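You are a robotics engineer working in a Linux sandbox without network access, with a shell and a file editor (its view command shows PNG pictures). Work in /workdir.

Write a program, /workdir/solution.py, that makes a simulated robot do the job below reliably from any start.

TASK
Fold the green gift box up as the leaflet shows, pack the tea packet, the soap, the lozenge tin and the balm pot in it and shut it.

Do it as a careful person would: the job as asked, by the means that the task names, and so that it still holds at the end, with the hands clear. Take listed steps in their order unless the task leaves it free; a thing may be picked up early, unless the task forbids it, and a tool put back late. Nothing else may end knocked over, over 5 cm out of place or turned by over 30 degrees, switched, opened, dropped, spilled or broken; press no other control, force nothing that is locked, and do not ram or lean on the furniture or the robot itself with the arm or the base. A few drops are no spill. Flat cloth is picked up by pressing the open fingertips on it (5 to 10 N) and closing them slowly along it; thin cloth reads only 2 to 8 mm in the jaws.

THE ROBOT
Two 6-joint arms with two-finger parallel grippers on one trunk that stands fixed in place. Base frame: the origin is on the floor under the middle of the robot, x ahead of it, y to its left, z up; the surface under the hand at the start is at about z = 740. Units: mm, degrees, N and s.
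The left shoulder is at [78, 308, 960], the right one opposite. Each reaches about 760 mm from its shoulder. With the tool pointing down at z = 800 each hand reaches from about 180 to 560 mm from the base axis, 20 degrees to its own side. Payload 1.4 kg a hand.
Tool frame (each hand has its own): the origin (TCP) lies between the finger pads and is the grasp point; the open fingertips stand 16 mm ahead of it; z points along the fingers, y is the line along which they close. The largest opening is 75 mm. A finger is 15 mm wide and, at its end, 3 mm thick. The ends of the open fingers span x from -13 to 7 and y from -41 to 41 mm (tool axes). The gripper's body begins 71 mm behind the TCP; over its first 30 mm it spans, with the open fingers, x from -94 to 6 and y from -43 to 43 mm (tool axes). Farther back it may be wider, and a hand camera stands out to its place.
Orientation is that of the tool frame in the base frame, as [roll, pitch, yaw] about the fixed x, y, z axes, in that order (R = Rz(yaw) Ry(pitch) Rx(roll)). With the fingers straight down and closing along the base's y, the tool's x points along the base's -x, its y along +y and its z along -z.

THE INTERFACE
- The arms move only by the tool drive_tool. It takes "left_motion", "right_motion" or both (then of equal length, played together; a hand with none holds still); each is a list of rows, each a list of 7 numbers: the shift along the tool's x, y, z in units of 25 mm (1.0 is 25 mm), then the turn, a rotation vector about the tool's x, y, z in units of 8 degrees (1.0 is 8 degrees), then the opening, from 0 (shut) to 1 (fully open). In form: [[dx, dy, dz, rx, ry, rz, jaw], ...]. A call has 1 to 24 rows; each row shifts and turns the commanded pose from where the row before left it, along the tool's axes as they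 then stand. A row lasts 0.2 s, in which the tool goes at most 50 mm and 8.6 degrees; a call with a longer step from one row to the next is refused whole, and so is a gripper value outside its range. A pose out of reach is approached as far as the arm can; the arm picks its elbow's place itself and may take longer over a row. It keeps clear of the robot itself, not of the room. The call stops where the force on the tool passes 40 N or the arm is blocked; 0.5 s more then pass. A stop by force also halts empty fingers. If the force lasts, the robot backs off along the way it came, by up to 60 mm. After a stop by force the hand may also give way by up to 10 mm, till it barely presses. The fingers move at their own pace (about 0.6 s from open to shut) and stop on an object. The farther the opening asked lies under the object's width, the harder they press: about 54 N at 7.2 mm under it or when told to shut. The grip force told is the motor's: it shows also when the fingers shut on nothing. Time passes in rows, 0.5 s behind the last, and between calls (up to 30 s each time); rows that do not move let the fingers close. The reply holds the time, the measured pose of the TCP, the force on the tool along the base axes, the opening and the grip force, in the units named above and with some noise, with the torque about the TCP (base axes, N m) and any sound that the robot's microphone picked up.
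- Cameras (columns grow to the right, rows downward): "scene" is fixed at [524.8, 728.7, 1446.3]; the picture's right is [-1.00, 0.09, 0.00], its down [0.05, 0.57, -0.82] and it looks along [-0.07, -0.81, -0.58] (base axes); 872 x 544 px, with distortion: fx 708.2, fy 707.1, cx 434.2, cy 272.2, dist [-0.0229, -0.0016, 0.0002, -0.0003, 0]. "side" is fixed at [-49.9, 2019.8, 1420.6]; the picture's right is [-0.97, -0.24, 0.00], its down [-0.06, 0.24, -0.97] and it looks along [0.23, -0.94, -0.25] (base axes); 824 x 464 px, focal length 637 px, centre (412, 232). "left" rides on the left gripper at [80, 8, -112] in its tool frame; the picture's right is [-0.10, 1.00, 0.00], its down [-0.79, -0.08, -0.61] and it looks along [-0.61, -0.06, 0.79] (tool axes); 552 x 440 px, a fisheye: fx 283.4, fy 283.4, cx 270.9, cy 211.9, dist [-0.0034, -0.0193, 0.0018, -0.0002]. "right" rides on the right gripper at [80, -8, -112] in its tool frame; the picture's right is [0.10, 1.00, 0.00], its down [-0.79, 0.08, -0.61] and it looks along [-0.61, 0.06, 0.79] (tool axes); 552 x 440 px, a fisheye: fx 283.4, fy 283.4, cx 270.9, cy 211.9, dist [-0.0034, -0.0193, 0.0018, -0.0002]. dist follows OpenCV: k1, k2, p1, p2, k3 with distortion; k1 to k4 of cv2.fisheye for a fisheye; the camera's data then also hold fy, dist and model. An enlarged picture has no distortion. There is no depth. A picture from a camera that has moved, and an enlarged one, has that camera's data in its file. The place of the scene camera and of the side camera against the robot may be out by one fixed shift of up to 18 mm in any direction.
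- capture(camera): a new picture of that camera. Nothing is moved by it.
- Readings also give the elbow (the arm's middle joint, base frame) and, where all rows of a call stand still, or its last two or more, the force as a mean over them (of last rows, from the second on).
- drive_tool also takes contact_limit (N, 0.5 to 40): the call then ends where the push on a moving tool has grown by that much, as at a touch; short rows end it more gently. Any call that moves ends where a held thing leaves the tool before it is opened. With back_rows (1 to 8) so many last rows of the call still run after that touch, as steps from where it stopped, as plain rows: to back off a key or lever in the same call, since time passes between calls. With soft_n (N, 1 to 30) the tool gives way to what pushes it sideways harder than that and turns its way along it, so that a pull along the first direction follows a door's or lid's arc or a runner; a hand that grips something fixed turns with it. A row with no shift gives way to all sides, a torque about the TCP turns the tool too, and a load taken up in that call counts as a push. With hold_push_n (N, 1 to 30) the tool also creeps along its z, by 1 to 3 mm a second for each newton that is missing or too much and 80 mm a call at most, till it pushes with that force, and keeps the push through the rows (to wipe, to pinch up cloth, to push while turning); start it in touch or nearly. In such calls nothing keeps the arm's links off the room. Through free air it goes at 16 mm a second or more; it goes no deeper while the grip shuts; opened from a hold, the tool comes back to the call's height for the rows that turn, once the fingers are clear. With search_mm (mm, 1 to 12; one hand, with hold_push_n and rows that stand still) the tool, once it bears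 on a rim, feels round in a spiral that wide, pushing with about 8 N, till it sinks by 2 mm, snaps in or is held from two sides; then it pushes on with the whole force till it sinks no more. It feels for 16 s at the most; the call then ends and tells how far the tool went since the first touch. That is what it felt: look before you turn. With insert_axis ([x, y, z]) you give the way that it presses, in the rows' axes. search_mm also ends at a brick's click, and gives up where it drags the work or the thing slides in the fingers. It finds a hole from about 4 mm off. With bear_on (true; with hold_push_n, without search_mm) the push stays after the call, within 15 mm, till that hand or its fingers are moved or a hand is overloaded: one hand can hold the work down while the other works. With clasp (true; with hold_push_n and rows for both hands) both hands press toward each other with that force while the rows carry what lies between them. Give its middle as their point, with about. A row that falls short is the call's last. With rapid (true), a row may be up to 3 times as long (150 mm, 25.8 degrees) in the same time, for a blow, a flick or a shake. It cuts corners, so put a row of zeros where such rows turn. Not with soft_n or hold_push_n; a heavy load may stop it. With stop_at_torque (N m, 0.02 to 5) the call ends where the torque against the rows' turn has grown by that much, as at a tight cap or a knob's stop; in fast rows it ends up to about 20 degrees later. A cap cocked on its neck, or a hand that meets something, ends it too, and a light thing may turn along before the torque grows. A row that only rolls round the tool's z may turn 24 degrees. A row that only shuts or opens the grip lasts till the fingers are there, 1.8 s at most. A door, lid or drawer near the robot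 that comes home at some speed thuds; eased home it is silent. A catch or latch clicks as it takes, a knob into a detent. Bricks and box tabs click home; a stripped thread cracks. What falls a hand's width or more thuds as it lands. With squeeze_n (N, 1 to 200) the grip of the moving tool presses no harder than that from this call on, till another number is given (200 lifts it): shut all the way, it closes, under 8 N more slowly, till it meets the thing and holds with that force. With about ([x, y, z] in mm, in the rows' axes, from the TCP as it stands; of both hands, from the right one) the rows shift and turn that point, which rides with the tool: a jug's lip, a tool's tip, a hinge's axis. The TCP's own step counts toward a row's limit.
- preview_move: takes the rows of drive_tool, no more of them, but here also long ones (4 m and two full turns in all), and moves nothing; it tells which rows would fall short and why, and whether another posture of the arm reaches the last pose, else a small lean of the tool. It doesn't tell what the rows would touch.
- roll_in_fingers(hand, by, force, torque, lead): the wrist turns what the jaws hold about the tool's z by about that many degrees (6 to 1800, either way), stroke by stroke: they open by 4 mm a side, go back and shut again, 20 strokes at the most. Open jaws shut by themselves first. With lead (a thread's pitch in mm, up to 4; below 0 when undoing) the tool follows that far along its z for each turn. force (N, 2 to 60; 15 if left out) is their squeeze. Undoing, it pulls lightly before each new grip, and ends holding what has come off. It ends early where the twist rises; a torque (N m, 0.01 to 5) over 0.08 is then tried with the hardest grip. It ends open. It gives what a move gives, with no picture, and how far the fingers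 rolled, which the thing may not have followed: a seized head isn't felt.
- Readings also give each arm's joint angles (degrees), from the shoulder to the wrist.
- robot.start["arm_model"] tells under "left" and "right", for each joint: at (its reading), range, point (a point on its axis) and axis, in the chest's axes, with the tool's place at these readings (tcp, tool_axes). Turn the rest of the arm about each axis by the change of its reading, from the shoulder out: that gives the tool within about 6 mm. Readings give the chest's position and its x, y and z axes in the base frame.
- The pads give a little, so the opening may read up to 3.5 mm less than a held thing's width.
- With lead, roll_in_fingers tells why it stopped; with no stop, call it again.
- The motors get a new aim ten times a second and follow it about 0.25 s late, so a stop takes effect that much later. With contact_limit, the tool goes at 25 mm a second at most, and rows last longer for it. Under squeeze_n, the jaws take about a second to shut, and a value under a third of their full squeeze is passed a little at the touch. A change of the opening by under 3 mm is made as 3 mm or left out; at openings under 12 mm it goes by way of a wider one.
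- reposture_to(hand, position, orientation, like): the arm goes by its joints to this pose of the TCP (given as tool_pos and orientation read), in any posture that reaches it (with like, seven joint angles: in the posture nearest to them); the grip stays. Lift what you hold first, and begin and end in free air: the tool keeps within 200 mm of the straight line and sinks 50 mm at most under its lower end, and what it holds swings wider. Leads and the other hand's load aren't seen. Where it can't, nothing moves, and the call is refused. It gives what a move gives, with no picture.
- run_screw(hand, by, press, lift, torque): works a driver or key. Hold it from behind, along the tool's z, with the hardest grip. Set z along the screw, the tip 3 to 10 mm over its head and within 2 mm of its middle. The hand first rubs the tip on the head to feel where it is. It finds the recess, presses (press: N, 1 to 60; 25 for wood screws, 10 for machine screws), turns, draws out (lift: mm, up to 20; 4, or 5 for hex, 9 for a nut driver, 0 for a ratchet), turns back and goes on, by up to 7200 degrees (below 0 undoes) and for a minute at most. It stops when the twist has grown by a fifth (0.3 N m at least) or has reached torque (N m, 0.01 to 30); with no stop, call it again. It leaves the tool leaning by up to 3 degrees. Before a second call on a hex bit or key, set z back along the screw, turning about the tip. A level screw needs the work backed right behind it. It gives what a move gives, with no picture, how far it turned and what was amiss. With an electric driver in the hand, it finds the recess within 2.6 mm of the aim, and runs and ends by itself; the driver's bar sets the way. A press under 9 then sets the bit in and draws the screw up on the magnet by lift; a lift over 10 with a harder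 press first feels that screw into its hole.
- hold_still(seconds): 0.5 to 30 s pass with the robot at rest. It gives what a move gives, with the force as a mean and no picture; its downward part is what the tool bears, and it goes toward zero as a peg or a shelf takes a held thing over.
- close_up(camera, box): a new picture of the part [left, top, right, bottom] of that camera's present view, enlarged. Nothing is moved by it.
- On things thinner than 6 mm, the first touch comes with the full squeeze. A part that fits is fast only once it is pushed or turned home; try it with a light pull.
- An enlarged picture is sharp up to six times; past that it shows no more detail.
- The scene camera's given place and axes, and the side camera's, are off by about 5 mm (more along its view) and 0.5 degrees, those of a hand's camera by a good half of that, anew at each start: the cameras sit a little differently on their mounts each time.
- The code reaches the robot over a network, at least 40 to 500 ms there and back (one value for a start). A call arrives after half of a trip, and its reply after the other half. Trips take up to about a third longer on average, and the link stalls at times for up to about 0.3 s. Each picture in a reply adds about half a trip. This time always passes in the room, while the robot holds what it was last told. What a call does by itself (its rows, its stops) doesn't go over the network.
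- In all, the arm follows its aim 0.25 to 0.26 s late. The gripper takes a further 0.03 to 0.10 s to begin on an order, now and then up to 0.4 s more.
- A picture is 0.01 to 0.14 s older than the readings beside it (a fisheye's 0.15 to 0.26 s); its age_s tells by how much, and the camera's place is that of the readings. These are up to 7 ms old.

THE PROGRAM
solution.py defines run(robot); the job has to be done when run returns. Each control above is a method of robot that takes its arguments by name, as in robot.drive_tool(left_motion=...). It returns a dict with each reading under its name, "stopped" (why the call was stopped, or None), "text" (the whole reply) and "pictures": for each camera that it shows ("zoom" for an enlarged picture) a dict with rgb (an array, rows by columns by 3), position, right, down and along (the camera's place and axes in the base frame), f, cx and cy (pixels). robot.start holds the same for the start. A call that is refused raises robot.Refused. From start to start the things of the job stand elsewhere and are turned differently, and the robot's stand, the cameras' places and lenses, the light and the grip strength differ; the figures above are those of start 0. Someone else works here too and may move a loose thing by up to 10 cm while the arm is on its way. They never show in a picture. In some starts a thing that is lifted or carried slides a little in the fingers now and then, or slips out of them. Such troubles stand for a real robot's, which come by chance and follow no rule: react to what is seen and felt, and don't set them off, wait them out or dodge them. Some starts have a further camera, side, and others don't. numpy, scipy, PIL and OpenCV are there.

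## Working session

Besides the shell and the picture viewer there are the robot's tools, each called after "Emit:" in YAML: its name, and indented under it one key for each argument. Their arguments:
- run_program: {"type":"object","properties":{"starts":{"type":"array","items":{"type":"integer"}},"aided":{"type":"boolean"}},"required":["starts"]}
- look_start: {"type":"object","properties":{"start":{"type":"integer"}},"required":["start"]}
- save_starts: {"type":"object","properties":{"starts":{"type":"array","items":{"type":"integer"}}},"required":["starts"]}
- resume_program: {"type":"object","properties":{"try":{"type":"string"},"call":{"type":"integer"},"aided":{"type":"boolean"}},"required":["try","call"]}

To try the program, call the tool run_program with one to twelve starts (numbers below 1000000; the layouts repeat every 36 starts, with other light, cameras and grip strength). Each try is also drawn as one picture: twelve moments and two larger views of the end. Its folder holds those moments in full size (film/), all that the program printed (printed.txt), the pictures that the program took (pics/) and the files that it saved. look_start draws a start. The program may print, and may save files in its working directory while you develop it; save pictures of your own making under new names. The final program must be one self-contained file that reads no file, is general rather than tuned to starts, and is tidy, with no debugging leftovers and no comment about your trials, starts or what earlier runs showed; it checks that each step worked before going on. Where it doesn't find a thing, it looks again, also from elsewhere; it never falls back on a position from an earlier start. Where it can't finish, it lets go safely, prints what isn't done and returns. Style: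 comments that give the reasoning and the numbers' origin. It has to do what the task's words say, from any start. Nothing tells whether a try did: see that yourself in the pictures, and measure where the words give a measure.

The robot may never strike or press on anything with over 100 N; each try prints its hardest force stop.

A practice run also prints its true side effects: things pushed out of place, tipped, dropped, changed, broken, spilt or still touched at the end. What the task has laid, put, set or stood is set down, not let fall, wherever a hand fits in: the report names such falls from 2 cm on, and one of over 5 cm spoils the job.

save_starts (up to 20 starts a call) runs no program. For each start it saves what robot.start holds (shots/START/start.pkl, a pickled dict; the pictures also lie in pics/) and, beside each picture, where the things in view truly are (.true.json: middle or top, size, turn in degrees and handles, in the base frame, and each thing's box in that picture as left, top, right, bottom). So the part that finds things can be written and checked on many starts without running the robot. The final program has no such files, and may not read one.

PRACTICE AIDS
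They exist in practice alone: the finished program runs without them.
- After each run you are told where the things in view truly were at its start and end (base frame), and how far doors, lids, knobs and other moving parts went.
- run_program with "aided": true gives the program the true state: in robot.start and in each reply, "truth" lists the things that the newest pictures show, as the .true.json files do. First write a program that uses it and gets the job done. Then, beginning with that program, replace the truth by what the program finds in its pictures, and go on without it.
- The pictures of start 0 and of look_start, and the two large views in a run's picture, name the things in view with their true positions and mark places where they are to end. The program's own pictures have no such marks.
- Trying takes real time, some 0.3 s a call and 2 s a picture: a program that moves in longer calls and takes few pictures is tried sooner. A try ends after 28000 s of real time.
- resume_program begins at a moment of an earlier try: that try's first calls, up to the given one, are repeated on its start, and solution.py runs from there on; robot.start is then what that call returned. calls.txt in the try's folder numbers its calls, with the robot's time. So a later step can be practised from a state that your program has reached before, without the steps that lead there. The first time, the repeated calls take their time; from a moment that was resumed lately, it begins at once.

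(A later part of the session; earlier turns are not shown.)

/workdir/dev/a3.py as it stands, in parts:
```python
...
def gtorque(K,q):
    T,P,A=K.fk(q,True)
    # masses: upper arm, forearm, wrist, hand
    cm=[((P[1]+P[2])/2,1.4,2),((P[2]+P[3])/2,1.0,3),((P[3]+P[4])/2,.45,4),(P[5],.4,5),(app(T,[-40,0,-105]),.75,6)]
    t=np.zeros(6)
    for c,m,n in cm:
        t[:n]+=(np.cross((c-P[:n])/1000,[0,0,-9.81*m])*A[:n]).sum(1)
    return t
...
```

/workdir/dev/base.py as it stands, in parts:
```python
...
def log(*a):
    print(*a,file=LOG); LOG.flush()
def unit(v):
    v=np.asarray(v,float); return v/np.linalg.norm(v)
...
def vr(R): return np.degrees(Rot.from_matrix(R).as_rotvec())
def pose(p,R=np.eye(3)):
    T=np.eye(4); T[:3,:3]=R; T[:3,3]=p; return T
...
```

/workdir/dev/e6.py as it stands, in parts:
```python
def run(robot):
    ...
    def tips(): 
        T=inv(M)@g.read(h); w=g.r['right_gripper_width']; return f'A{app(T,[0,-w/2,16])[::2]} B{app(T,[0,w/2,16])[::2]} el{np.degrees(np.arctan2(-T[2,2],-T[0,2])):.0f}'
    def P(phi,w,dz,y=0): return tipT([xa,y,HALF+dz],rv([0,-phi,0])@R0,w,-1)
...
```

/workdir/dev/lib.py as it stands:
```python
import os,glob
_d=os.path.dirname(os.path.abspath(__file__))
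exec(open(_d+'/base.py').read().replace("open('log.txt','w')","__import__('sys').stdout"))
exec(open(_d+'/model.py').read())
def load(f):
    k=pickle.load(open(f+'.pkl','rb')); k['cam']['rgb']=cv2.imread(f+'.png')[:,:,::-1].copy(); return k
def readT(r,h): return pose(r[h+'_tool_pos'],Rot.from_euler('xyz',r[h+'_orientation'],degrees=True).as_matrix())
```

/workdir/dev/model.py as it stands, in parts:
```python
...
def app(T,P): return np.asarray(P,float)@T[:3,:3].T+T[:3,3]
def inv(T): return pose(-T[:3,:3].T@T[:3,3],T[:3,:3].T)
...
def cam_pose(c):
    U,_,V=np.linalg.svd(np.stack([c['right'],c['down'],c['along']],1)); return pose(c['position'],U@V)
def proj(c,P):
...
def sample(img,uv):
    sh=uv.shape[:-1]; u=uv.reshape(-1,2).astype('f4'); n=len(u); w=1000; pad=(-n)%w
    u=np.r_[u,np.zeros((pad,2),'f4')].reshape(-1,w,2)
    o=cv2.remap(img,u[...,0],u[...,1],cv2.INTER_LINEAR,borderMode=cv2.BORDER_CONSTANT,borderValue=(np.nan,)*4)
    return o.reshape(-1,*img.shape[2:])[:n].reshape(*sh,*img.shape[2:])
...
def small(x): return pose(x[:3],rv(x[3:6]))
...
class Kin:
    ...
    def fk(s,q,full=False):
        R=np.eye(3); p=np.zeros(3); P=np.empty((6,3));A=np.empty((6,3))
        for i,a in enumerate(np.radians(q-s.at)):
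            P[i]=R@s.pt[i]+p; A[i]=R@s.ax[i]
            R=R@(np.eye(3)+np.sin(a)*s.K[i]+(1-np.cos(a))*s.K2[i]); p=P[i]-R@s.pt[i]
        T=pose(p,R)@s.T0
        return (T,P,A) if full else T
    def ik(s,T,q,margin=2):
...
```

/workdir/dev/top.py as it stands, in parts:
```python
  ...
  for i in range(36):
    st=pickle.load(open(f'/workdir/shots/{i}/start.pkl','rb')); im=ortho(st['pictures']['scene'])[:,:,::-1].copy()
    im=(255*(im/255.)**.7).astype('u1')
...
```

View /tmp/a.png

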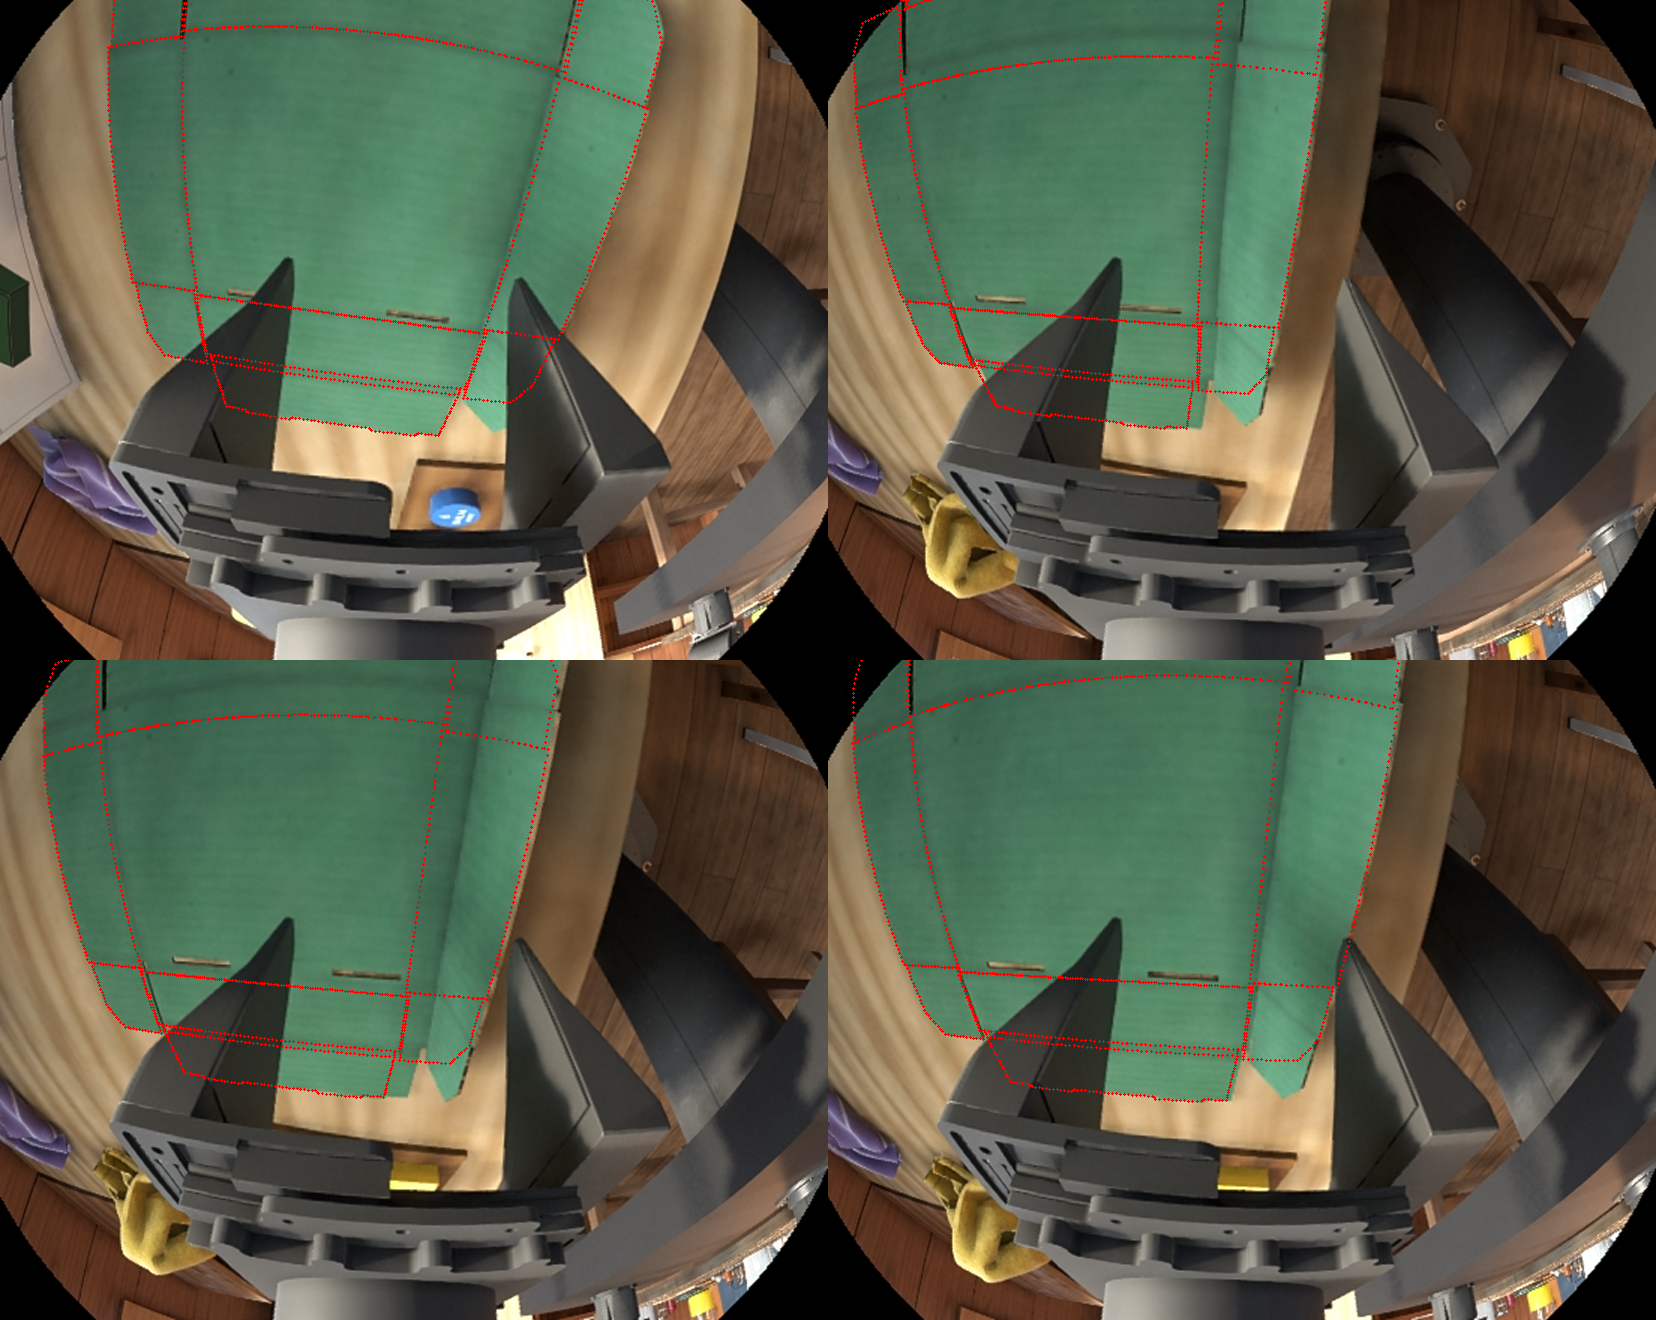

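```bash
cd /workdir/dev; cat > /tmp/v.py <<'E'
import sys; sys.path.insert(0,'/workdir/dev')
from lib import *
k=load('/workdir/runs/016_start6/l0'); im=k['cam']['rgb'][150:330,60:470,::-1]
im=cv2.resize((255*(im/255.)**.6).astype('u1'),None,fx=4,fy=4,interpolation=cv2.INTER_CUBIC)
for x in range(60,470,20): cv2.putText(im,str(x),((x-60)*4,12),0,.4,(0,0,255)); cv2.line(im,((x-60)*4,0),((x-60)*4,20),(0,0,255))
for y in range(160,330,20): cv2.putText(im,str(y),(0,(y-150)*4),0,.4,(0,0,255)); cv2.line(im,(0,(y-150)*4),(20,(y-150)*4),(0,0,255))
cv2.imwrite('/tmp/a.png',im)
np.set_printoptions(precision=3)
for i in(0,1,6):
    st=pickle.load(open(f'/workdir/shots/{i}/start.pkl','rb'))
    for h in('left','right'):
        c=st['pictures'][h]; M=inv(readT(st,h))@cam_pose(c); print(i,h,M[:3,3],vr(M[:3,:3]),c['f'],c['cx'],c['cy'],c['rgb'].shape,st[h+'_gripper_width'])
E
python3 /tmp/v.py
```

```text
0 left [  79.612    7.085 -110.63 ] [-28.386 -31.345  91.742] 283.4 270.9 211.9 (440, 552, 3) 75.0
0 right [  79.981   -6.113 -110.805] [-30.593 -27.755  81.062] 283.4 270.9 211.9 (440, 552, 3) 75.0
1 left [  79.532    6.847 -110.795] [-28.333 -31.417  91.793] 283.4 270.9 211.9 (440, 552, 3) 74.9
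1 right [  79.993   -6.32  -110.795] [-30.589 -27.787  81.125] 283.4 270.9 211.9 (440, 552, 3) 74.9
6 left [  79.612    6.637 -110.847] [-28.431 -31.37   91.728] 283.4 270.9 211.9 (440, 552, 3) 75.0
6 right [  79.876   -6.152 -110.944] [-30.527 -27.713  81.099] 283.4 270.9 211.9 (440, 552, 3) 75.0
```

View /tmp/a.png

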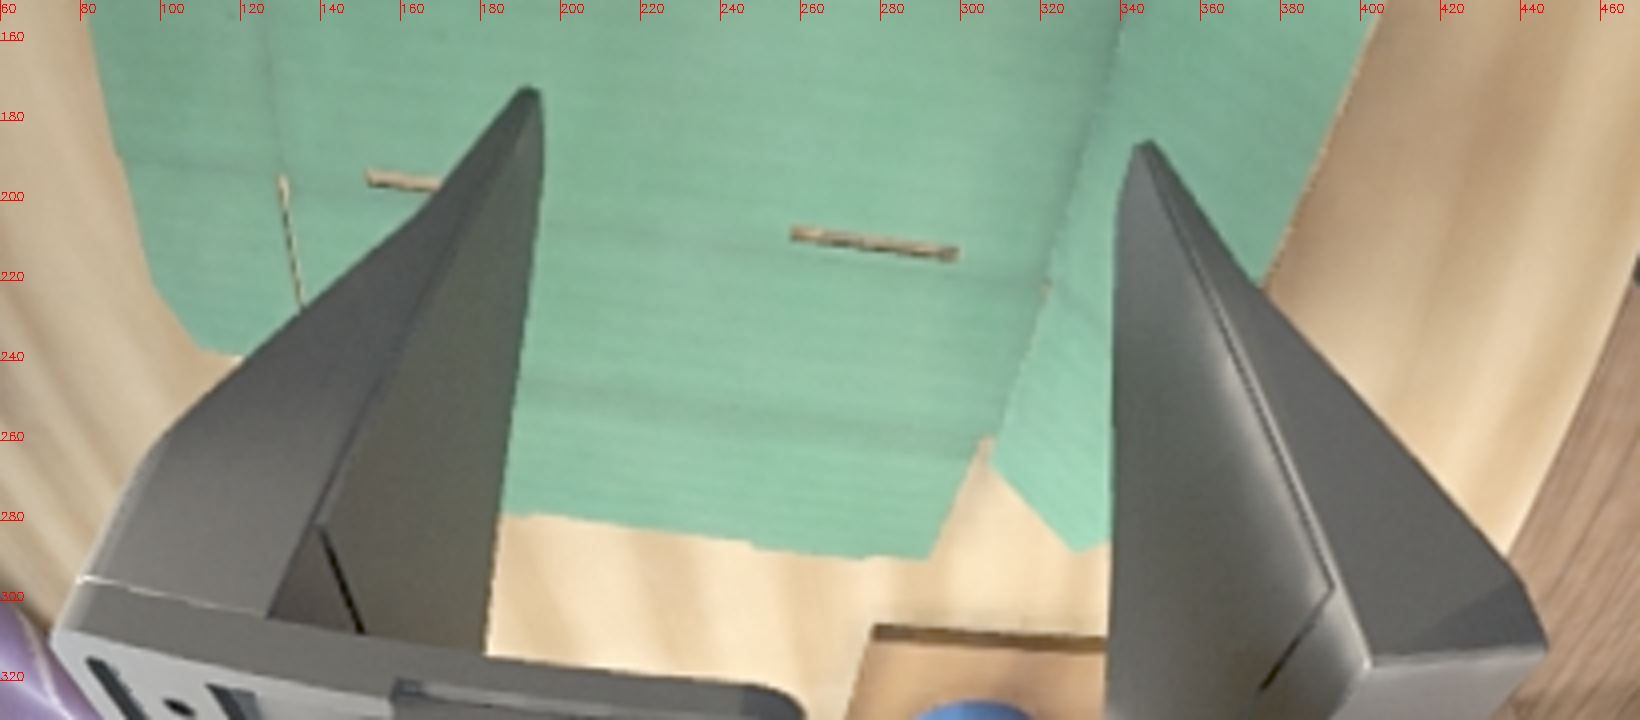

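```bash
cd /workdir/dev; cat > fing.py <<'E'
from lib import *
np.set_printoptions(precision=2)
def rays(c,uv):
    a=(uv[...,0]+.5-c['cx'])/c['f']; b=(uv[...,1]+.5-c['cy'])/c['f']; td=np.hypot(a,b); t=td.copy(); k=c['dist']
    for _ in range(10): t=td/(1+k[0]*t**2+k[1]*t**4+k[2]*t**6+k[3]*t**8)
    return np.stack([a/td*np.sin(t),b/td*np.sin(t),np.cos(t)],-1)
k=load('/workdir/runs/016_start6/l0'); c=k['cam']; M0=inv(readT(k['r'],'right'))@cam_pose(c)
r=least_squares(lambda x:(proj(c,app(inv(pose(x)@M0),[[5,-39,16],[5,39,16]]))-[[192,172.2],[346,185.7]]).ravel(),np.zeros(3)); print(r.x,r.fun)
M=pose(r.x)@M0
def back(uv,ax,v):
    d=rays(c,np.array(uv,float)-.4)@M[:3,:3].T; return M[:3,3]+d*((v-M[ax,3])/d[:,ax])[:,None]
print(back([(189,173.5),(163,205),(101,258)],0,6),back([(349,187),(373,219),(440,296)],0,6))
print(back([(196,178),(195.5,195),(181,312)],1,-37.5),back([(342,190),(339,203),(336.5,310)],1,37.5))
E
python3 fing.py
```

```text
[-2.45  0.12  8.18] [-0.02  0.27  0.03 -0.28]
[[  6.   -40.09  13.55]
 [  6.   -45.13 -12.95]
 [  6.   -59.62 -45.77]] [[  6.    39.55  13.46]
 [  6.    45.3  -11.26]
 [  6.    61.9  -53.79]]
[[  1.55 -37.5   16.92]
 [ -6.73 -37.5   13.72]
 [-38.02 -37.5  -36.18]] [[  1.84  37.5   16.61]
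 [ -5.76  37.5   15.54]
 [-39.5   37.5  -28.6 ]]
```

```bash
cd /workdir/dev; cat > fing.py <<'E'
from lib import *
np.set_printoptions(precision=2)
V=np.array([(6,59.5,-46),(6,45.2,-12),(6,39.8,13.5),(5,39.6,15.8),(5,38,16),(1.7,37.5,16.5),(-6.3,37.5,15),(-38,37.5,-31)])
SEG=[(0,1,10),(1,2,8),(3,4,3),(5,6,3),(6,7,12)]
def pts(V):
    P=np.vstack([V[a]+np.outer((np.arange(n)+.5)/n,V[b]-V[a]) for a,b,n in SEG]); D=np.vstack([[unit(V[b]-V[a])]*n for a,b,n in SEG])
    return np.r_[P,P*[1,-1,1]],np.r_[D,-D*[1,-1,1]]
def fit(c,M0,V):
    P,D=pts(V); img=np.log(c['rgb'].max(2).astype('f4')+10); x=np.zeros(6)
    for reach in(22,12,6,3,2):
        T=inv(M0@small(x)); uv=proj(c,app(T,P)); d=proj(c,app(T,P+D*.1))-uv; d/=np.linalg.norm(d,axis=1)[:,None]; n=np.c_[-d[:,1],d[:,0]]
        s=np.arange(-reach-1,reach+1.01,.25); pr=sample(img,uv[:,None]+n[:,None]*s[:,None]); gr=np.nan_to_num(pr[:,8:]-pr[:,:-8]); ok=gr.max(1)>.2
        gr=np.nan_to_num(np.exp(pr[:,8:])-np.exp(pr[:,:-8])) if reach<4 else gr
        m=uv+n*s[4:-4][gr.argmax(1)][:,None]
        r=least_squares(lambda x:np.r_[((proj(c,app(inv(M0@small(x)),P))-m)*n).sum(1)*ok,x[:3]/8,x[3:]/.6],x,loss='cauchy',f_scale=max(.5,reach/5)); x=r.x
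    return x,m,n,ok&(np.abs(r.fun[:-6])<1.5),r.fun[:-6]
S=[]
for i in range(36):
    st=pickle.load(open(f'/workdir/shots/{i}/start.pkl','rb'))
    for h in('left','right'): c=st['pictures'][h]; S.append((i,h,c,inv(readT(st,h))@cam_pose(c)))
for it in range(3):
    F=[(s,fit(s[2],s[3],V)) for s in S]; G=[(s,f) for s,f in F if f[3].mean()>.85]; X=np.array([f[0] for s,f in G])
    print(len(G),X.mean(0),X.std(0),np.median(np.abs([f[4] for s,f in G])))
    def res(z):
        W=V+z[:24].reshape(8,3); P,_=pts(W); X=z[24:].reshape(-1,6)
        return np.r_[np.concatenate([((proj(s[2],app(inv(s[3]@small(x)),P))-f[1])*f[2]).sum(1)*f[3] for (s,f),x in zip(G,X)]),(X/[8,8,8,.6,.6,.6]).ravel(),z[:24]/np.array([[.5,4,4]]*3+[[2,1,.5]]*2+[[4,.2,4]]*3).ravel()]
    z=least_squares(res,np.r_[np.zeros(24),X.ravel()],max_nfev=4).x; V=V+z[:24].reshape(8,3)
print(V)
for h in('left','right'): X=np.array([(s[3]@small(f[0]))[:3,3] for s,f in G if s[1]==h]); print(h,len(X),X.mean(0),X.std(0))
k=load('/workdir/runs/016_start6/l0'); c=k['cam']; M0=inv(readT(k['r'],'right'))@cam_pose(c); x=fit(c,M0,V)[0]; print(x,(M0@small(x)-M0)[:3,3])
print(np.array([np.where(f[3],f[4],0) for s,f in G]).mean(0))
E
time python3 fing.py
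```

```text
41 [-0.86 -1.61 -0.99 -0.58  0.08  0.03] [1.97 1.39 3.22 0.24 0.27 0.22] 0.22658783357814902
40 [-0.81  0.03  0.37 -0.01  0.04  0.02] [1.79 1.39 3.25 0.18 0.17 0.22] 0.10014033335327428
39 [-0.76  0.12  0.44  0.01  0.02  0.02] [1.77 1.32 3.26 0.18 0.14 0.22] 0.10424147380287543
[[  6.69  57.3  -45.72]
 [  6.14  44.19 -12.85]
 [  5.47  40.18  12.79]
 [  4.88  39.55  15.74]
 [  4.28  37.97  15.94]
 [  2.54  37.45  15.85]
 [ -7.42  37.04  13.74]
 [-41.09  38.09 -28.21]]
left 12 [  80.36    7.33 -110.61] [1.11 1.15 1.98]
right 27 [  78.89   -7.45 -110.56] [2.4  1.78 2.9 ]
[-0.17 -1.4   7.9   0.35  0.03 -0.17] [-3.75  0.19  7.09]
[-0.04 -0.04 -0.01 -0.03 -0.04 -0.01 -0.01 -0.01 -0.05 -0.05 -0.02  0.05  0.02  0.    0.01 -0.01  0.02 -0.05 -0.01 -0.02  0.02  0.08 -0.03  0.12  0.47  0.19 -0.05 -0.34 -0.28 -0.13 -0.09 -0.07  0.
  0.05  0.1   0.02  0.01  0.06  0.02 -0.03 -0.02 -0.02 -0.   -0.01  0.06 -0.04 -0.05  0.02  0.02 -0.02 -0.03 -0.03 -0.02 -0.04 -0.   -0.02  0.04  0.07 -0.12  0.09  0.41  0.17 -0.13 -0.28 -0.23 -0.25
 -0.17 -0.06  0.03  0.06  0.16  0.22]
real	0m12.766s
user	0m15.027s
sys	0m0.240s
```

```bash
cd /workdir/dev; cat a3.py; python3 a3.py 2>&1 | tail -30 | cut -c1-220; cat e2.py | head -40
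```

```text
from lib import *
np.set_printoptions(precision=2)
def gtorque(K,q):
    T,P,A=K.fk(q,True)
    # masses: upper arm, forearm, wrist, hand
    cm=[((P[1]+P[2])/2,1.4,2),((P[2]+P[3])/2,1.0,3),((P[3]+P[4])/2,.45,4),(P[5],.4,5),(app(T,[-40,0,-105]),.75,6)]
    t=np.zeros(6)
    for c,m,n in cm:
        t[:n]+=(np.cross((c-P[:n])/1000,[0,0,-9.81*m])*A[:n]).sum(1)
    return t
if __name__=='__main__':
  for d in ['../runs/007_start15','../runs/007_start25']:
    st=pickle.load(open(d+'/start.pkl','rb')); F=pickle.load(open(d+'/fits.pk','rb'))
    for h in('right','left'):
        K=Kin(st['arm_model'][h]); D=[f for f in F if f[0]==h and f[4]>100]
        rows=[];y=[]; prev=K.at
        for _,q,Tr,Tt,*_ in D:
            T,P,A=K.fk(q,True); p=T[:3,3]; R=T[:3,:3]; W=3.0
            J=np.r_[np.cross(A,p-P).T*np.pi/180,A.T*W]; tg=gtorque(K,q)
            mount=np.block([[R,np.zeros((3,3))],[np.zeros((3,3)),R*W]])
            base=np.block([[np.eye(3),np.cross(np.eye(3),p-[430,-200,740]).T*np.pi/180],[np.zeros((3,3)),np.eye(3)*W]])
            rows.append(dict(off=J,mount=mount,base=base,flex=J*tg,play=J*np.tanh(tg/.1),dirn=J*np.sign(q-prev),gain=J*(q-q.mean()*0-K.at)/50)); prev=q
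            y.append(np.r_[Tt[:3,3]-Tr[:3,3],vr(Tt[:3,:3]@Tr[:3,:3].T)*W])
        y=np.concatenate(y); print(d,h,len(D),'tg',tg)
        pri=dict(off=[2]*6,mount=[3,3,3,.5,.5,.5],base=[1,1,1,.3,.3,.3],flex=[.3,.2,.2,1,1,1],play=[.5]*6,dirn=[.5]*6,gain=[.5]*6)
        for ks in(['off','mount','base'],['off','mount','base','flex'],['off','mount','base','play'],['off','mount','base','dirn'],['off','mount','base','gain'],['off','mount','base','flex','play'],list(pri)):
            M=np.vstack([np.hstack([r[k] for k in ks]) for r in rows]); s=np.concatenate([pri[k] for k in ks])
            H=np.linalg.inv(M.T@M/.25+np.diag(1/s**2)); x=H@M.T@y/.25; e=(y-M@x).reshape(-1,6)
            loo=[]
            for i in range(len(D)):
                Mi=M[6*i:6*i+6]; loo.append(np.linalg.solve(np.eye(6)-Mi@H@Mi.T/.25,e[i]))
            print('  ',ks[3:],'rms',np.sqrt((e**2).mean(0)),'loo',np.sqrt((np.array(loo)**2).mean(0)))
            if len(ks)==5: print('      ',{k:x[6*i:6*i+6] for i,k in enumerate(ks)})
   ['flex', 'play'] rms [0.72 0.81 0.47 0.53 0.68 0.8 ] loo [0.87 0.98 0.57 0.6  0.79 0.87]
       {'off': array([ 0.62, -1.28,  1.03, -1.36,  1.57,  0.4 ]), 'mount': array([-2.94, -1.51, -0.3 , -0.03, -0.2 ,  0.06]), 'base': array([-1.61, -0.1 ,  0.88, -0.21, -0.97, -0.18]), 'flex': array([ 0.  ,  0.13, -0.18,
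   ['flex', 'play', 'dirn', 'gain'] rms [0.53 0.63 0.45 0.5  0.52 0.41] loo [0.69 0.79 0.61 0.58 0.67 0.53]
../runs/007_start15 left 14 tg [ 0.   12.58  5.6   0.84  0.12 -0.02]
   [] rms [2.65 1.83 1.5  1.18 1.22 0.81] loo [3.19 2.38 1.94 1.3  1.39 0.88]
   ['flex'] rms [2.53 1.66 1.31 0.98 0.99 0.88] loo [3.12 2.19 1.75 1.22 1.24 0.99]
   ['play'] rms [2.67 1.84 1.5  1.13 1.18 0.81] loo [3.26 2.41 1.97 1.25 1.38 0.91]
   ['dirn'] rms [1.56 1.04 1.38 0.92 0.93 0.69] loo [2.23 1.54 2.29 1.26 1.12 0.88]
   ['gain'] rms [1.88 1.58 1.35 0.81 0.94 0.59] loo [2.48 2.19 1.88 1.1  1.15 0.74]
   ['flex', 'play'] rms [2.49 1.67 1.31 0.99 0.93 0.84] loo [3.08 2.22 1.78 1.26 1.17 0.98]
       {'off': array([-1.04, -0.24, -2.66,  2.01, -0.62, -2.54]), 'mount': array([-2.14, -1.6 ,  4.24, -0.18,  0.06,  0.19]), 'base': array([ 1.4 , -1.72, -0.29, -0.24, -0.28, -0.07]), 'flex': array([ 0.  ,  0.07,  0.37,
   ['flex', 'play', 'dirn', 'gain'] rms [1.41 0.71 1.2  0.58 0.74 0.61] loo [2.29 1.38 2.44 1.09 1.09 0.86]
../runs/007_start25 right 22 tg [ 0.    8.83  4.23 -0.3  -0.1   0.01]
   [] rms [0.85 1.15 0.96 0.75 1.36 0.64] loo [1.04 1.4  1.08 0.83 1.51 0.67]
   ['flex'] rms [0.84 1.02 0.71 0.67 0.99 0.61] loo [1.04 1.24 0.83 0.77 1.13 0.64]
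   ['play'] rms [0.95 0.99 0.84 0.67 0.92 0.6 ] loo [1.19 1.18 0.96 0.76 1.04 0.64]
   ['dirn'] rms [0.81 0.98 0.92 0.64 1.32 0.43] loo [1.07 1.27 1.1  0.76 1.5  0.47]
   ['gain'] rms [0.78 1.1  0.81 0.7  1.14 0.61] loo [0.96 1.35 0.95 0.8  1.31 0.67]
   ['flex', 'play'] rms [0.85 0.95 0.72 0.71 0.97 0.61] loo [1.06 1.14 0.85 0.82 1.12 0.65]
       {'off': array([-0.54,  0.04, -0.38,  0.4 , -1.69, -0.6 ]), 'mount': array([ 0.09, -0.13,  2.92,  0.18, -0.16, -0.03]), 'base': array([-1.96, -1.24,  1.29, -0.17, -0.6 ,  0.4 ]), 'flex': array([ 0.  ,  0.06, -0.18,
   ['flex', 'play', 'dirn', 'gain'] rms [0.84 0.78 0.7  0.61 0.91 0.45] loo [1.1  1.02 0.91 0.73 1.08 0.52]
../runs/007_start25 left 14 tg [ 0.   11.35  5.52  0.63  0.26 -0.02]
   [] rms [2.31 1.61 0.79 0.69 0.93 1.04] loo [3.02 2.35 1.14 0.82 1.1  1.16]
   ['flex'] rms [1.91 1.42 0.66 0.8  0.84 0.97] loo [2.83 2.18 1.22 0.97 1.07 1.06]
   ['play'] rms [2.1  1.53 0.72 0.68 0.89 0.99] loo [2.93 2.27 1.11 0.79 1.21 1.11]
   ['dirn'] rms [1.98 1.11 0.63 0.98 0.75 0.63] loo [3.33 1.75 1.36 1.22 1.09 0.73]
   ['gain'] rms [1.56 1.46 0.79 0.76 0.87 1.2 ] loo [2.33 2.19 1.44 0.86 1.21 1.38]
   ['flex', 'play'] rms [1.84 1.41 0.64 0.77 0.86 0.94] loo [2.77 2.18 1.2  0.93 1.11 1.06]
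       {'off': array([ 0.44,  0.94, -3.22,  2.49,  4.51,  2.59]), 'mount': array([ 3.39, -2.13,  1.55, -0.12,  0.13, -0.12]), 'base': array([ 4.59, -4.85, -0.94, -0.23, -0.28, -0.8 ]), 'flex': array([0.  , 0.  , 0.3 , 1.
   ['flex', 'play', 'dirn', 'gain'] rms [1.05 0.79 0.53 0.77 0.62 0.87] loo [2.44 1.52 1.49 0.83 0.83 1.06]
def run(robot):
    g=Rig(robot); B=true_box(g.truth); rng=np.random.default_rng(1)
    for h in('right','left'):
        K=Kin(robot.start['arm_model'][h]); q=np.array(g.r[h+'_joint angles'])[K.USE]; n=0; home=g.cmd[h].copy()
        sh=np.array([60,-300 if h=='right' else 300,0])
        for _ in range(3000):
            if n>=(22 if h=='right' else 14): break
            p=app(B,[rng.uniform(-110,110),rng.uniform(-150,150),rng.uniform(60,150)])
            if p[0]>520: continue
            out=unit((p-sh)*[1,1,0]); lat=np.cross([0,0,1],out)
            z=rv(-lat*rng.uniform(-15,50))@rv(out*rng.uniform(-30,30))@[0,0,-1.]
            R=axes(z,x=-out)@rv([0,0,rng.uniform(-90,90)]); T=pose(p,R)
            q1,e=K.ik(T,q,8)
            if e>1 or np.abs(q1-q).max()>100: continue
            cam=app(T,[80,0,-112]); d=R@[-.61,0,.79]
            if d[2]>-.55 or np.linalg.norm((cam+d*(741-cam[2])/d[2]-app(B,[0,40,0]))[:2])>150: continue
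            way=[K.fk(q+(q1-q)*t) for t in np.linspace(0,1,6)[1:]]
            if min(w[2,3] for w in way)<795: continue
            g.go(**{h:way}); q=q1; g.show(f'{h}{n}',h); g.snap(f'c{h}{n:02d}',cam=h); n+=1
        g.go(**{h:[K.fk(q+(K.at-q)*t) for t in np.linspace(0,1,6)[1:]]})
        if h=='right': g.go(right=pose([250,-450,1000],home[:3,:3]))
    pickle.dump({k:v for k,v in robot.start.items() if k!='pictures'},open('start.pkl','wb'))
```

```bash
cd /workdir/dev; cat > /tmp/v.py <<'E'
import sys; sys.path.insert(0,'/workdir/dev')
from lib import *
np.set_printoptions(precision=2)
for d in ['007_start15','007_start25']:
    st=pickle.load(open(f'/workdir/runs/{d}/start.pkl','rb'))
    for h in('left','right'):
        K=Kin(st['arm_model'][h]); E=[];MM=[]
        for f in sorted(glob.glob(f'/workdir/runs/{d}/c{h}*.pkl')):
            k=load(f[:-4]); r=k['r']; T=readT(r,h); F=K.fk(np.array(r[h+'_joint angles'])[K.USE]); C=cam_pose(k['cam'])
            E.append([*(T-F)[:3,3],*vr(T[:3,:3]@F[:3,:3].T)]); M=inv(T)@C; M2=inv(F)@C; MM.append([*M[:3,3],*vr(M[:3,:3]),*M2[:3,3],*vr(M2[:3,:3])])
        print(d,h,np.mean(E,0),np.std(E,0)); print('   ',np.mean(MM,0),np.std(MM,0))
    print(st['chest position'],st['chest axes'],r['chest position'],r['chest axes'])
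E
python3 /tmp/v.py; cat ../runs/016_start6/time_s; cat ../runs/016_start6/calls.txt | tail -42 | head -22
```

```text
007_start15 left [-0.12  0.   -0.22  0.02  0.03 -0.01] [0.34 0.21 0.32 0.04 0.05 0.06]
    [  79.92    6.93 -110.7   -28.52  -31.29   91.74   79.97    7.01 -110.57  -28.52  -31.25   91.75] [0.37 0.24 0.19 0.06 0.05 0.06 0.27 0.28 0.29 0.09 0.07 0.06]
007_start15 right [-0.02 -0.06 -0.07 -0.01  0.01  0.01] [0.24 0.22 0.25 0.05 0.05 0.05]
    [  79.9    -6.28 -110.81  -30.6   -27.67   81.08   79.9    -6.33 -110.76  -30.59  -27.66   81.06] [0.29 0.25 0.2  0.07 0.06 0.08 0.27 0.26 0.21 0.07 0.07 0.09]
[0.1, 0.0, 959.8] [[1.0, 0.0, 0.0], [0.0, 1.0, 0.0], [0.0, 0.0, 1.0]] [0.1, 0.0, 959.8] [[1.0, 0.0, 0.0], [0.0, 1.0, 0.0], [0.0, 0.0, 1.0]]
007_start25 left [-0.01  0.07 -0.07  0.01 -0.02 -0.01] [0.26 0.27 0.24 0.05 0.04 0.04]
    [  79.62    6.9  -110.77  -28.43  -31.41   91.81   79.65    6.74 -110.72  -28.41  -31.41   91.83] [0.54 0.3  0.18 0.08 0.09 0.1  0.5  0.27 0.26 0.08 0.07 0.12]
007_start25 right [ 0.07  0.12  0.05  0.02 -0.02  0.  ] [0.22 0.2  0.17 0.03 0.06 0.04]
    [  79.94   -6.33 -110.84  -30.57  -27.73   81.13   79.92   -6.25 -110.88  -30.57  -27.75   81.12] [0.34 0.36 0.26 0.05 0.07 0.09 0.36 0.38 0.26 0.08 0.06 0.09]
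[-0.1, -0.1, 960.1] [[1.0, -0.0004, 0.0], [0.0004, 1.0, 0.0], [0.0, 0.0, 1.0]] [-0.1, -0.1, 960.1] [[1.0, 0.0, 0.0], [0.0, 1.0, 0.0], [0.0, 0.0, 1.0]]
47 86.7 s close_up
48 89.0 s drive_tool
49 90.8 s drive_tool
50 121.6 s hold_still
51 121.8 s capture
52 124.2 s drive_tool
53 124.4 s capture
54 126.4 s drive_tool
55 126.7 s capture
56 129.6 s drive_tool
57 131.0 s drive_tool
58 132.3 s drive_tool
59 132.6 s capture
60 134.6 s drive_tool
61 134.8 s close_up
62 137.0 s drive_tool
63 137.3 s close_up
64 139.2 s drive_tool
65 139.5 s close_up
66 142.4 s drive_tool
67 142.7 s close_up
68 143.8 s drive_toolcat: ../runs/016_start6/time_s: No such file or directory
```

```bash
cd /workdir/dev; ls ../runs/*/rec.pk; cat > /tmp/v.py <<'E'
import sys; sys.path.insert(0,'/workdir/dev')
from lib import *
from a3 import gtorque
np.set_printoptions(precision=2)
for f in sorted(glob.glob('/workdir/runs/*/rec.pk'))[-3:]:
    am,rec=pickle.load(open(f,'rb')); h='right'; K=Kin(am[h]); qp=K.at; print(f)
    for cmd,r in rec:
        q0=np.array(r[h+'_joint angles'])[K.USE]; qc,e=K.ik(cmd[h],q0,0); q,_=K.ik(readT(r,h),q0,0)
        if r[h+'_tool_pos'][2]>780 and r[h+'_finger_force']<1: print(np.round(qc-qp),qc-q,gtorque(K,q)[1:])
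        qp=qc
E
python3 /tmp/v.py | tail -32; head -12 ../runs/007_start25/log.txt | cut -c1-100;  grep left ../runs/007_start25/log.txt | head -8 | cut -c1-100
```

```text
../runs/011_start6/rec.pk
../runs/012_start6/rec.pk
../runs/013_start6/rec.pk
../runs/014_start6/rec.pk
../runs/015_start6/rec.pk
../runs/016_start6/rec.pk
/workdir/runs/014_start6/rec.pk
[  7.  21.  10. -31.   0. -74.] [ 0.01  0.35  0.21 -0.33 -0.02 -0.45] [ 9.09  4.29  0.08 -0.02  0.  ]
[ -0. -10.  -6.  15.   0.  -0.] [ 0.22 -0.34 -0.74  0.81  0.3   0.07] [ 8.63  4.68  0.06 -0.01 -0.  ]
/workdir/runs/015_start6/rec.pk
[  7.  21.  10. -31.   0. -74.] [ 0.01  0.35  0.21 -0.33 -0.02 -0.45] [ 9.09  4.29  0.08 -0.02  0.  ]
[  3. -16.   9.  -2.   8.   5.] [ 0.33 -0.48  0.09 -0.05  0.22  0.52] [ 9.33  4.23 -0.06  0.01 -0.  ]
[  4. -23.  21. -11.  10.   8.] [ 0.09 -0.34  0.26  0.02  0.05 -0.05] [ 9.44  4.28 -0.05  0.01 -0.  ]
[  4. -23.  21. -11.  10.   8.] [ 0.28 -0.41  0.21  0.01  0.22  0.28] [ 9.42  4.27 -0.06  0.02 -0.  ]
[  6. -12.   3.  12.   3.   6.] [-0.03 -0.29  0.32  0.08 -0.09  0.05] [ 6.01  3.5   0.73 -0.32  0.02]
[  4. -11.   3.  10.   2.   4.] [ 0.26 -0.03 -0.1   0.45  0.4   0.11] [ 6.51  4.01  0.7  -0.25  0.02]
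[ 2. -9.  1.  9.  1.  2.] [ 0.14  0.05  0.23 -0.43 -0.06  0.15] [ 7.54  4.61  0.49 -0.15  0.01]
[  4. -11.   3.  10.   2.   4.] [-0.05 -0.06  0.27 -0.32  0.17  0.21] [ 6.59  4.04  0.72 -0.24  0.02]
/workdir/runs/016_start6/rec.pk
[ -0.  36. -27.  -9.   0. -80.] [-0.21  1.18 -1.58  0.57 -0.31 -0.48] [11.51  5.1   0.08 -0.03  0.  ]
[ -0. -11.  -6.   9.   1.  -0.] [-0.22  0.55 -1.26  0.6  -0.27 -0.53] [ 8.61  4.56  0.05 -0.01 -0.  ]
[ 4. -6. 10. -4.  1.  3.] [-0.09  0.24 -0.43 -0.1  -0.   -0.23] [ 7.64  4.42  0.06 -0.02 -0.  ]
[  3. -25.  12.   6.   5.   4.] [ 0.29 -0.05 -0.09  0.46  0.1   0.08] [ 8.63  4.47 -0.07  0.   -0.  ]
[-1.  2. -0. -7.  2.  0.] [ 0.02  0.27 -0.1  -0.38  0.14  0.07] [ 8.91  4.51  0.05 -0.02 -0.  ]
[  3. -25.  14.   4.   5.   4.] [ 0.23 -0.46  0.17  0.1   0.24 -0.1 ] [ 9.67  4.59 -0.09  0.   -0.  ]
[  2.  -5.  11. -11.   2.   2.] [-0.02 -0.13 -0.16  0.34  0.03 -0.52] [ 8.87  4.44  0.04 -0.02 -0.  ]
[  3. -25.  12.   6.   5.   4.] [ 0.2  -0.71  0.26  0.07  0.28  0.36] [ 8.71  4.51 -0.07  0.01 -0.  ]
right0 1.8 [ 347.5 -177.5  851. ] cmd-rd [ 1.4  0.6 -0.7] F [-6.9 -2.3 -0.3] w 75.1 0.1 | [424.0, -1
right1 5.6 [ 477.7 -114.2  869.5] cmd-rd [ 0.1  2.2 -1.2] F [-4.  -1.9 -0.8] w 75.1 0.0 | [424.0, -1
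right2 7.5 [ 335.  -183.4  854. ] cmd-rd [-0.   0.2 -0.1] F [ 4.8  0.9 -1.1] w 75.1 0.0 | [424.0, -1
right3 11.3 [ 367.2 -104.4  837.7] cmd-rd [ 0.7  0.5 -1.2] F [-6.1 -5.4 -0.3] w 75.1 0.0 | [424.0, -
right4 13.1 [ 353.  -241.9  872.6] cmd-rd [-2.3 -2.4  1.1] F [4.1 2.1 1.5] w 75.1 0.0 | [424.0, -193
right5 16.0 [ 420.7 -295.2  867.1] cmd-rd [ 0.7 -1.  -0.9] F [-3.3  0.  -1. ] w 75.1 0.0 | [424.0, -
right6 18.8 [ 383.4 -198.5  807.1] cmd-rd [-0.2 -0.7  0.6] F [ 6.6  2.5 -1.6] w 75.1 0.0 | [424.0, -
right7 21.7 [ 466.9 -265.4  805.3] cmd-rd [-0.5  0.2 -2.1] F [ 2.6  0.5 -0.2] w 75.1 0.0 | [424.0, -
right8 24.6 [ 357.9 -273.7  853.8] cmd-rd [-1.2 -0.1  1.2] F [ 0.5  0.9 -0.1] w 75.1 0.0 | [424.0, -
right9 27.8 [ 366.  -210.   857.8] cmd-rd [ 0.2 -0.6 -2. ] F [-2.9 -2.7 -0.3] w 75.1 0.1 | [424.0, -
right10 31.8 [ 367.4 -133.8  815.5] cmd-rd [-0.7  0.1 -2.6] F [ 4.5  3.3 -1.9] w 75.1 0.1 | [424.0, 
right11 34.4 [ 369.  -333.   800.9] cmd-rd [ 0.8 -1.4  1.9] F [2.9 1.2 0.1] w 75.1 0.0 | [424.0, -19
left0 69.0 [513.3 -75.2 831.4] cmd-rd [-0.3 -1.7 -2.6] F [ 2.8 -1.2  0.1] w 75.1 0.0 | [424.0, -193.
left1 71.0 [439.8 -60.8 854.7] cmd-rd [-1.7 -2.9  4.6] F [  7.8 -10.5   0.4] w 75.1 0.0 | [424.0, -1
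left2 72.9 [352.1 -99.4 817.4] cmd-rd [-0.1 -0.8  1.3] F [ 3.1 -5.2  0.8] w 75.1 0.1 | [424.0, -193.
left3 76.1 [ 326.6 -203.   800.5] cmd-rd [-1.  -0.9  5.1] F [-0.4 -3.4 -2.3] w 75.1 0.0 | [424.0, -1
left4 78.2 [ 323.3 -235.3  852.1] cmd-rd [-0.3 -2.1  0.6] F [ 0.2 -0.3  0.9] w 75.1 0.0 | [424.0, -1
left5 81.5 [397.7 -64.3 855.8] cmd-rd [-0.8  0.7 -0.6] F [-7.9  7.3 -1.2] w 75.1 0.1 | [424.0, -193.
left6 83.6 [ 335.3 -147.2  813.2] cmd-rd [ 3.  -2.9  6.3] F [ 4.4 -6.9 -1.6] w 75.1 0.1 | [424.0, -1
left7 86.6 [337.  -62.2 802.3] cmd-rd [1.5 1.4 2. ] F [ 3.6 -7.2 -2.8] w 75.1 0.0 | [424.0, -193.0, 
```

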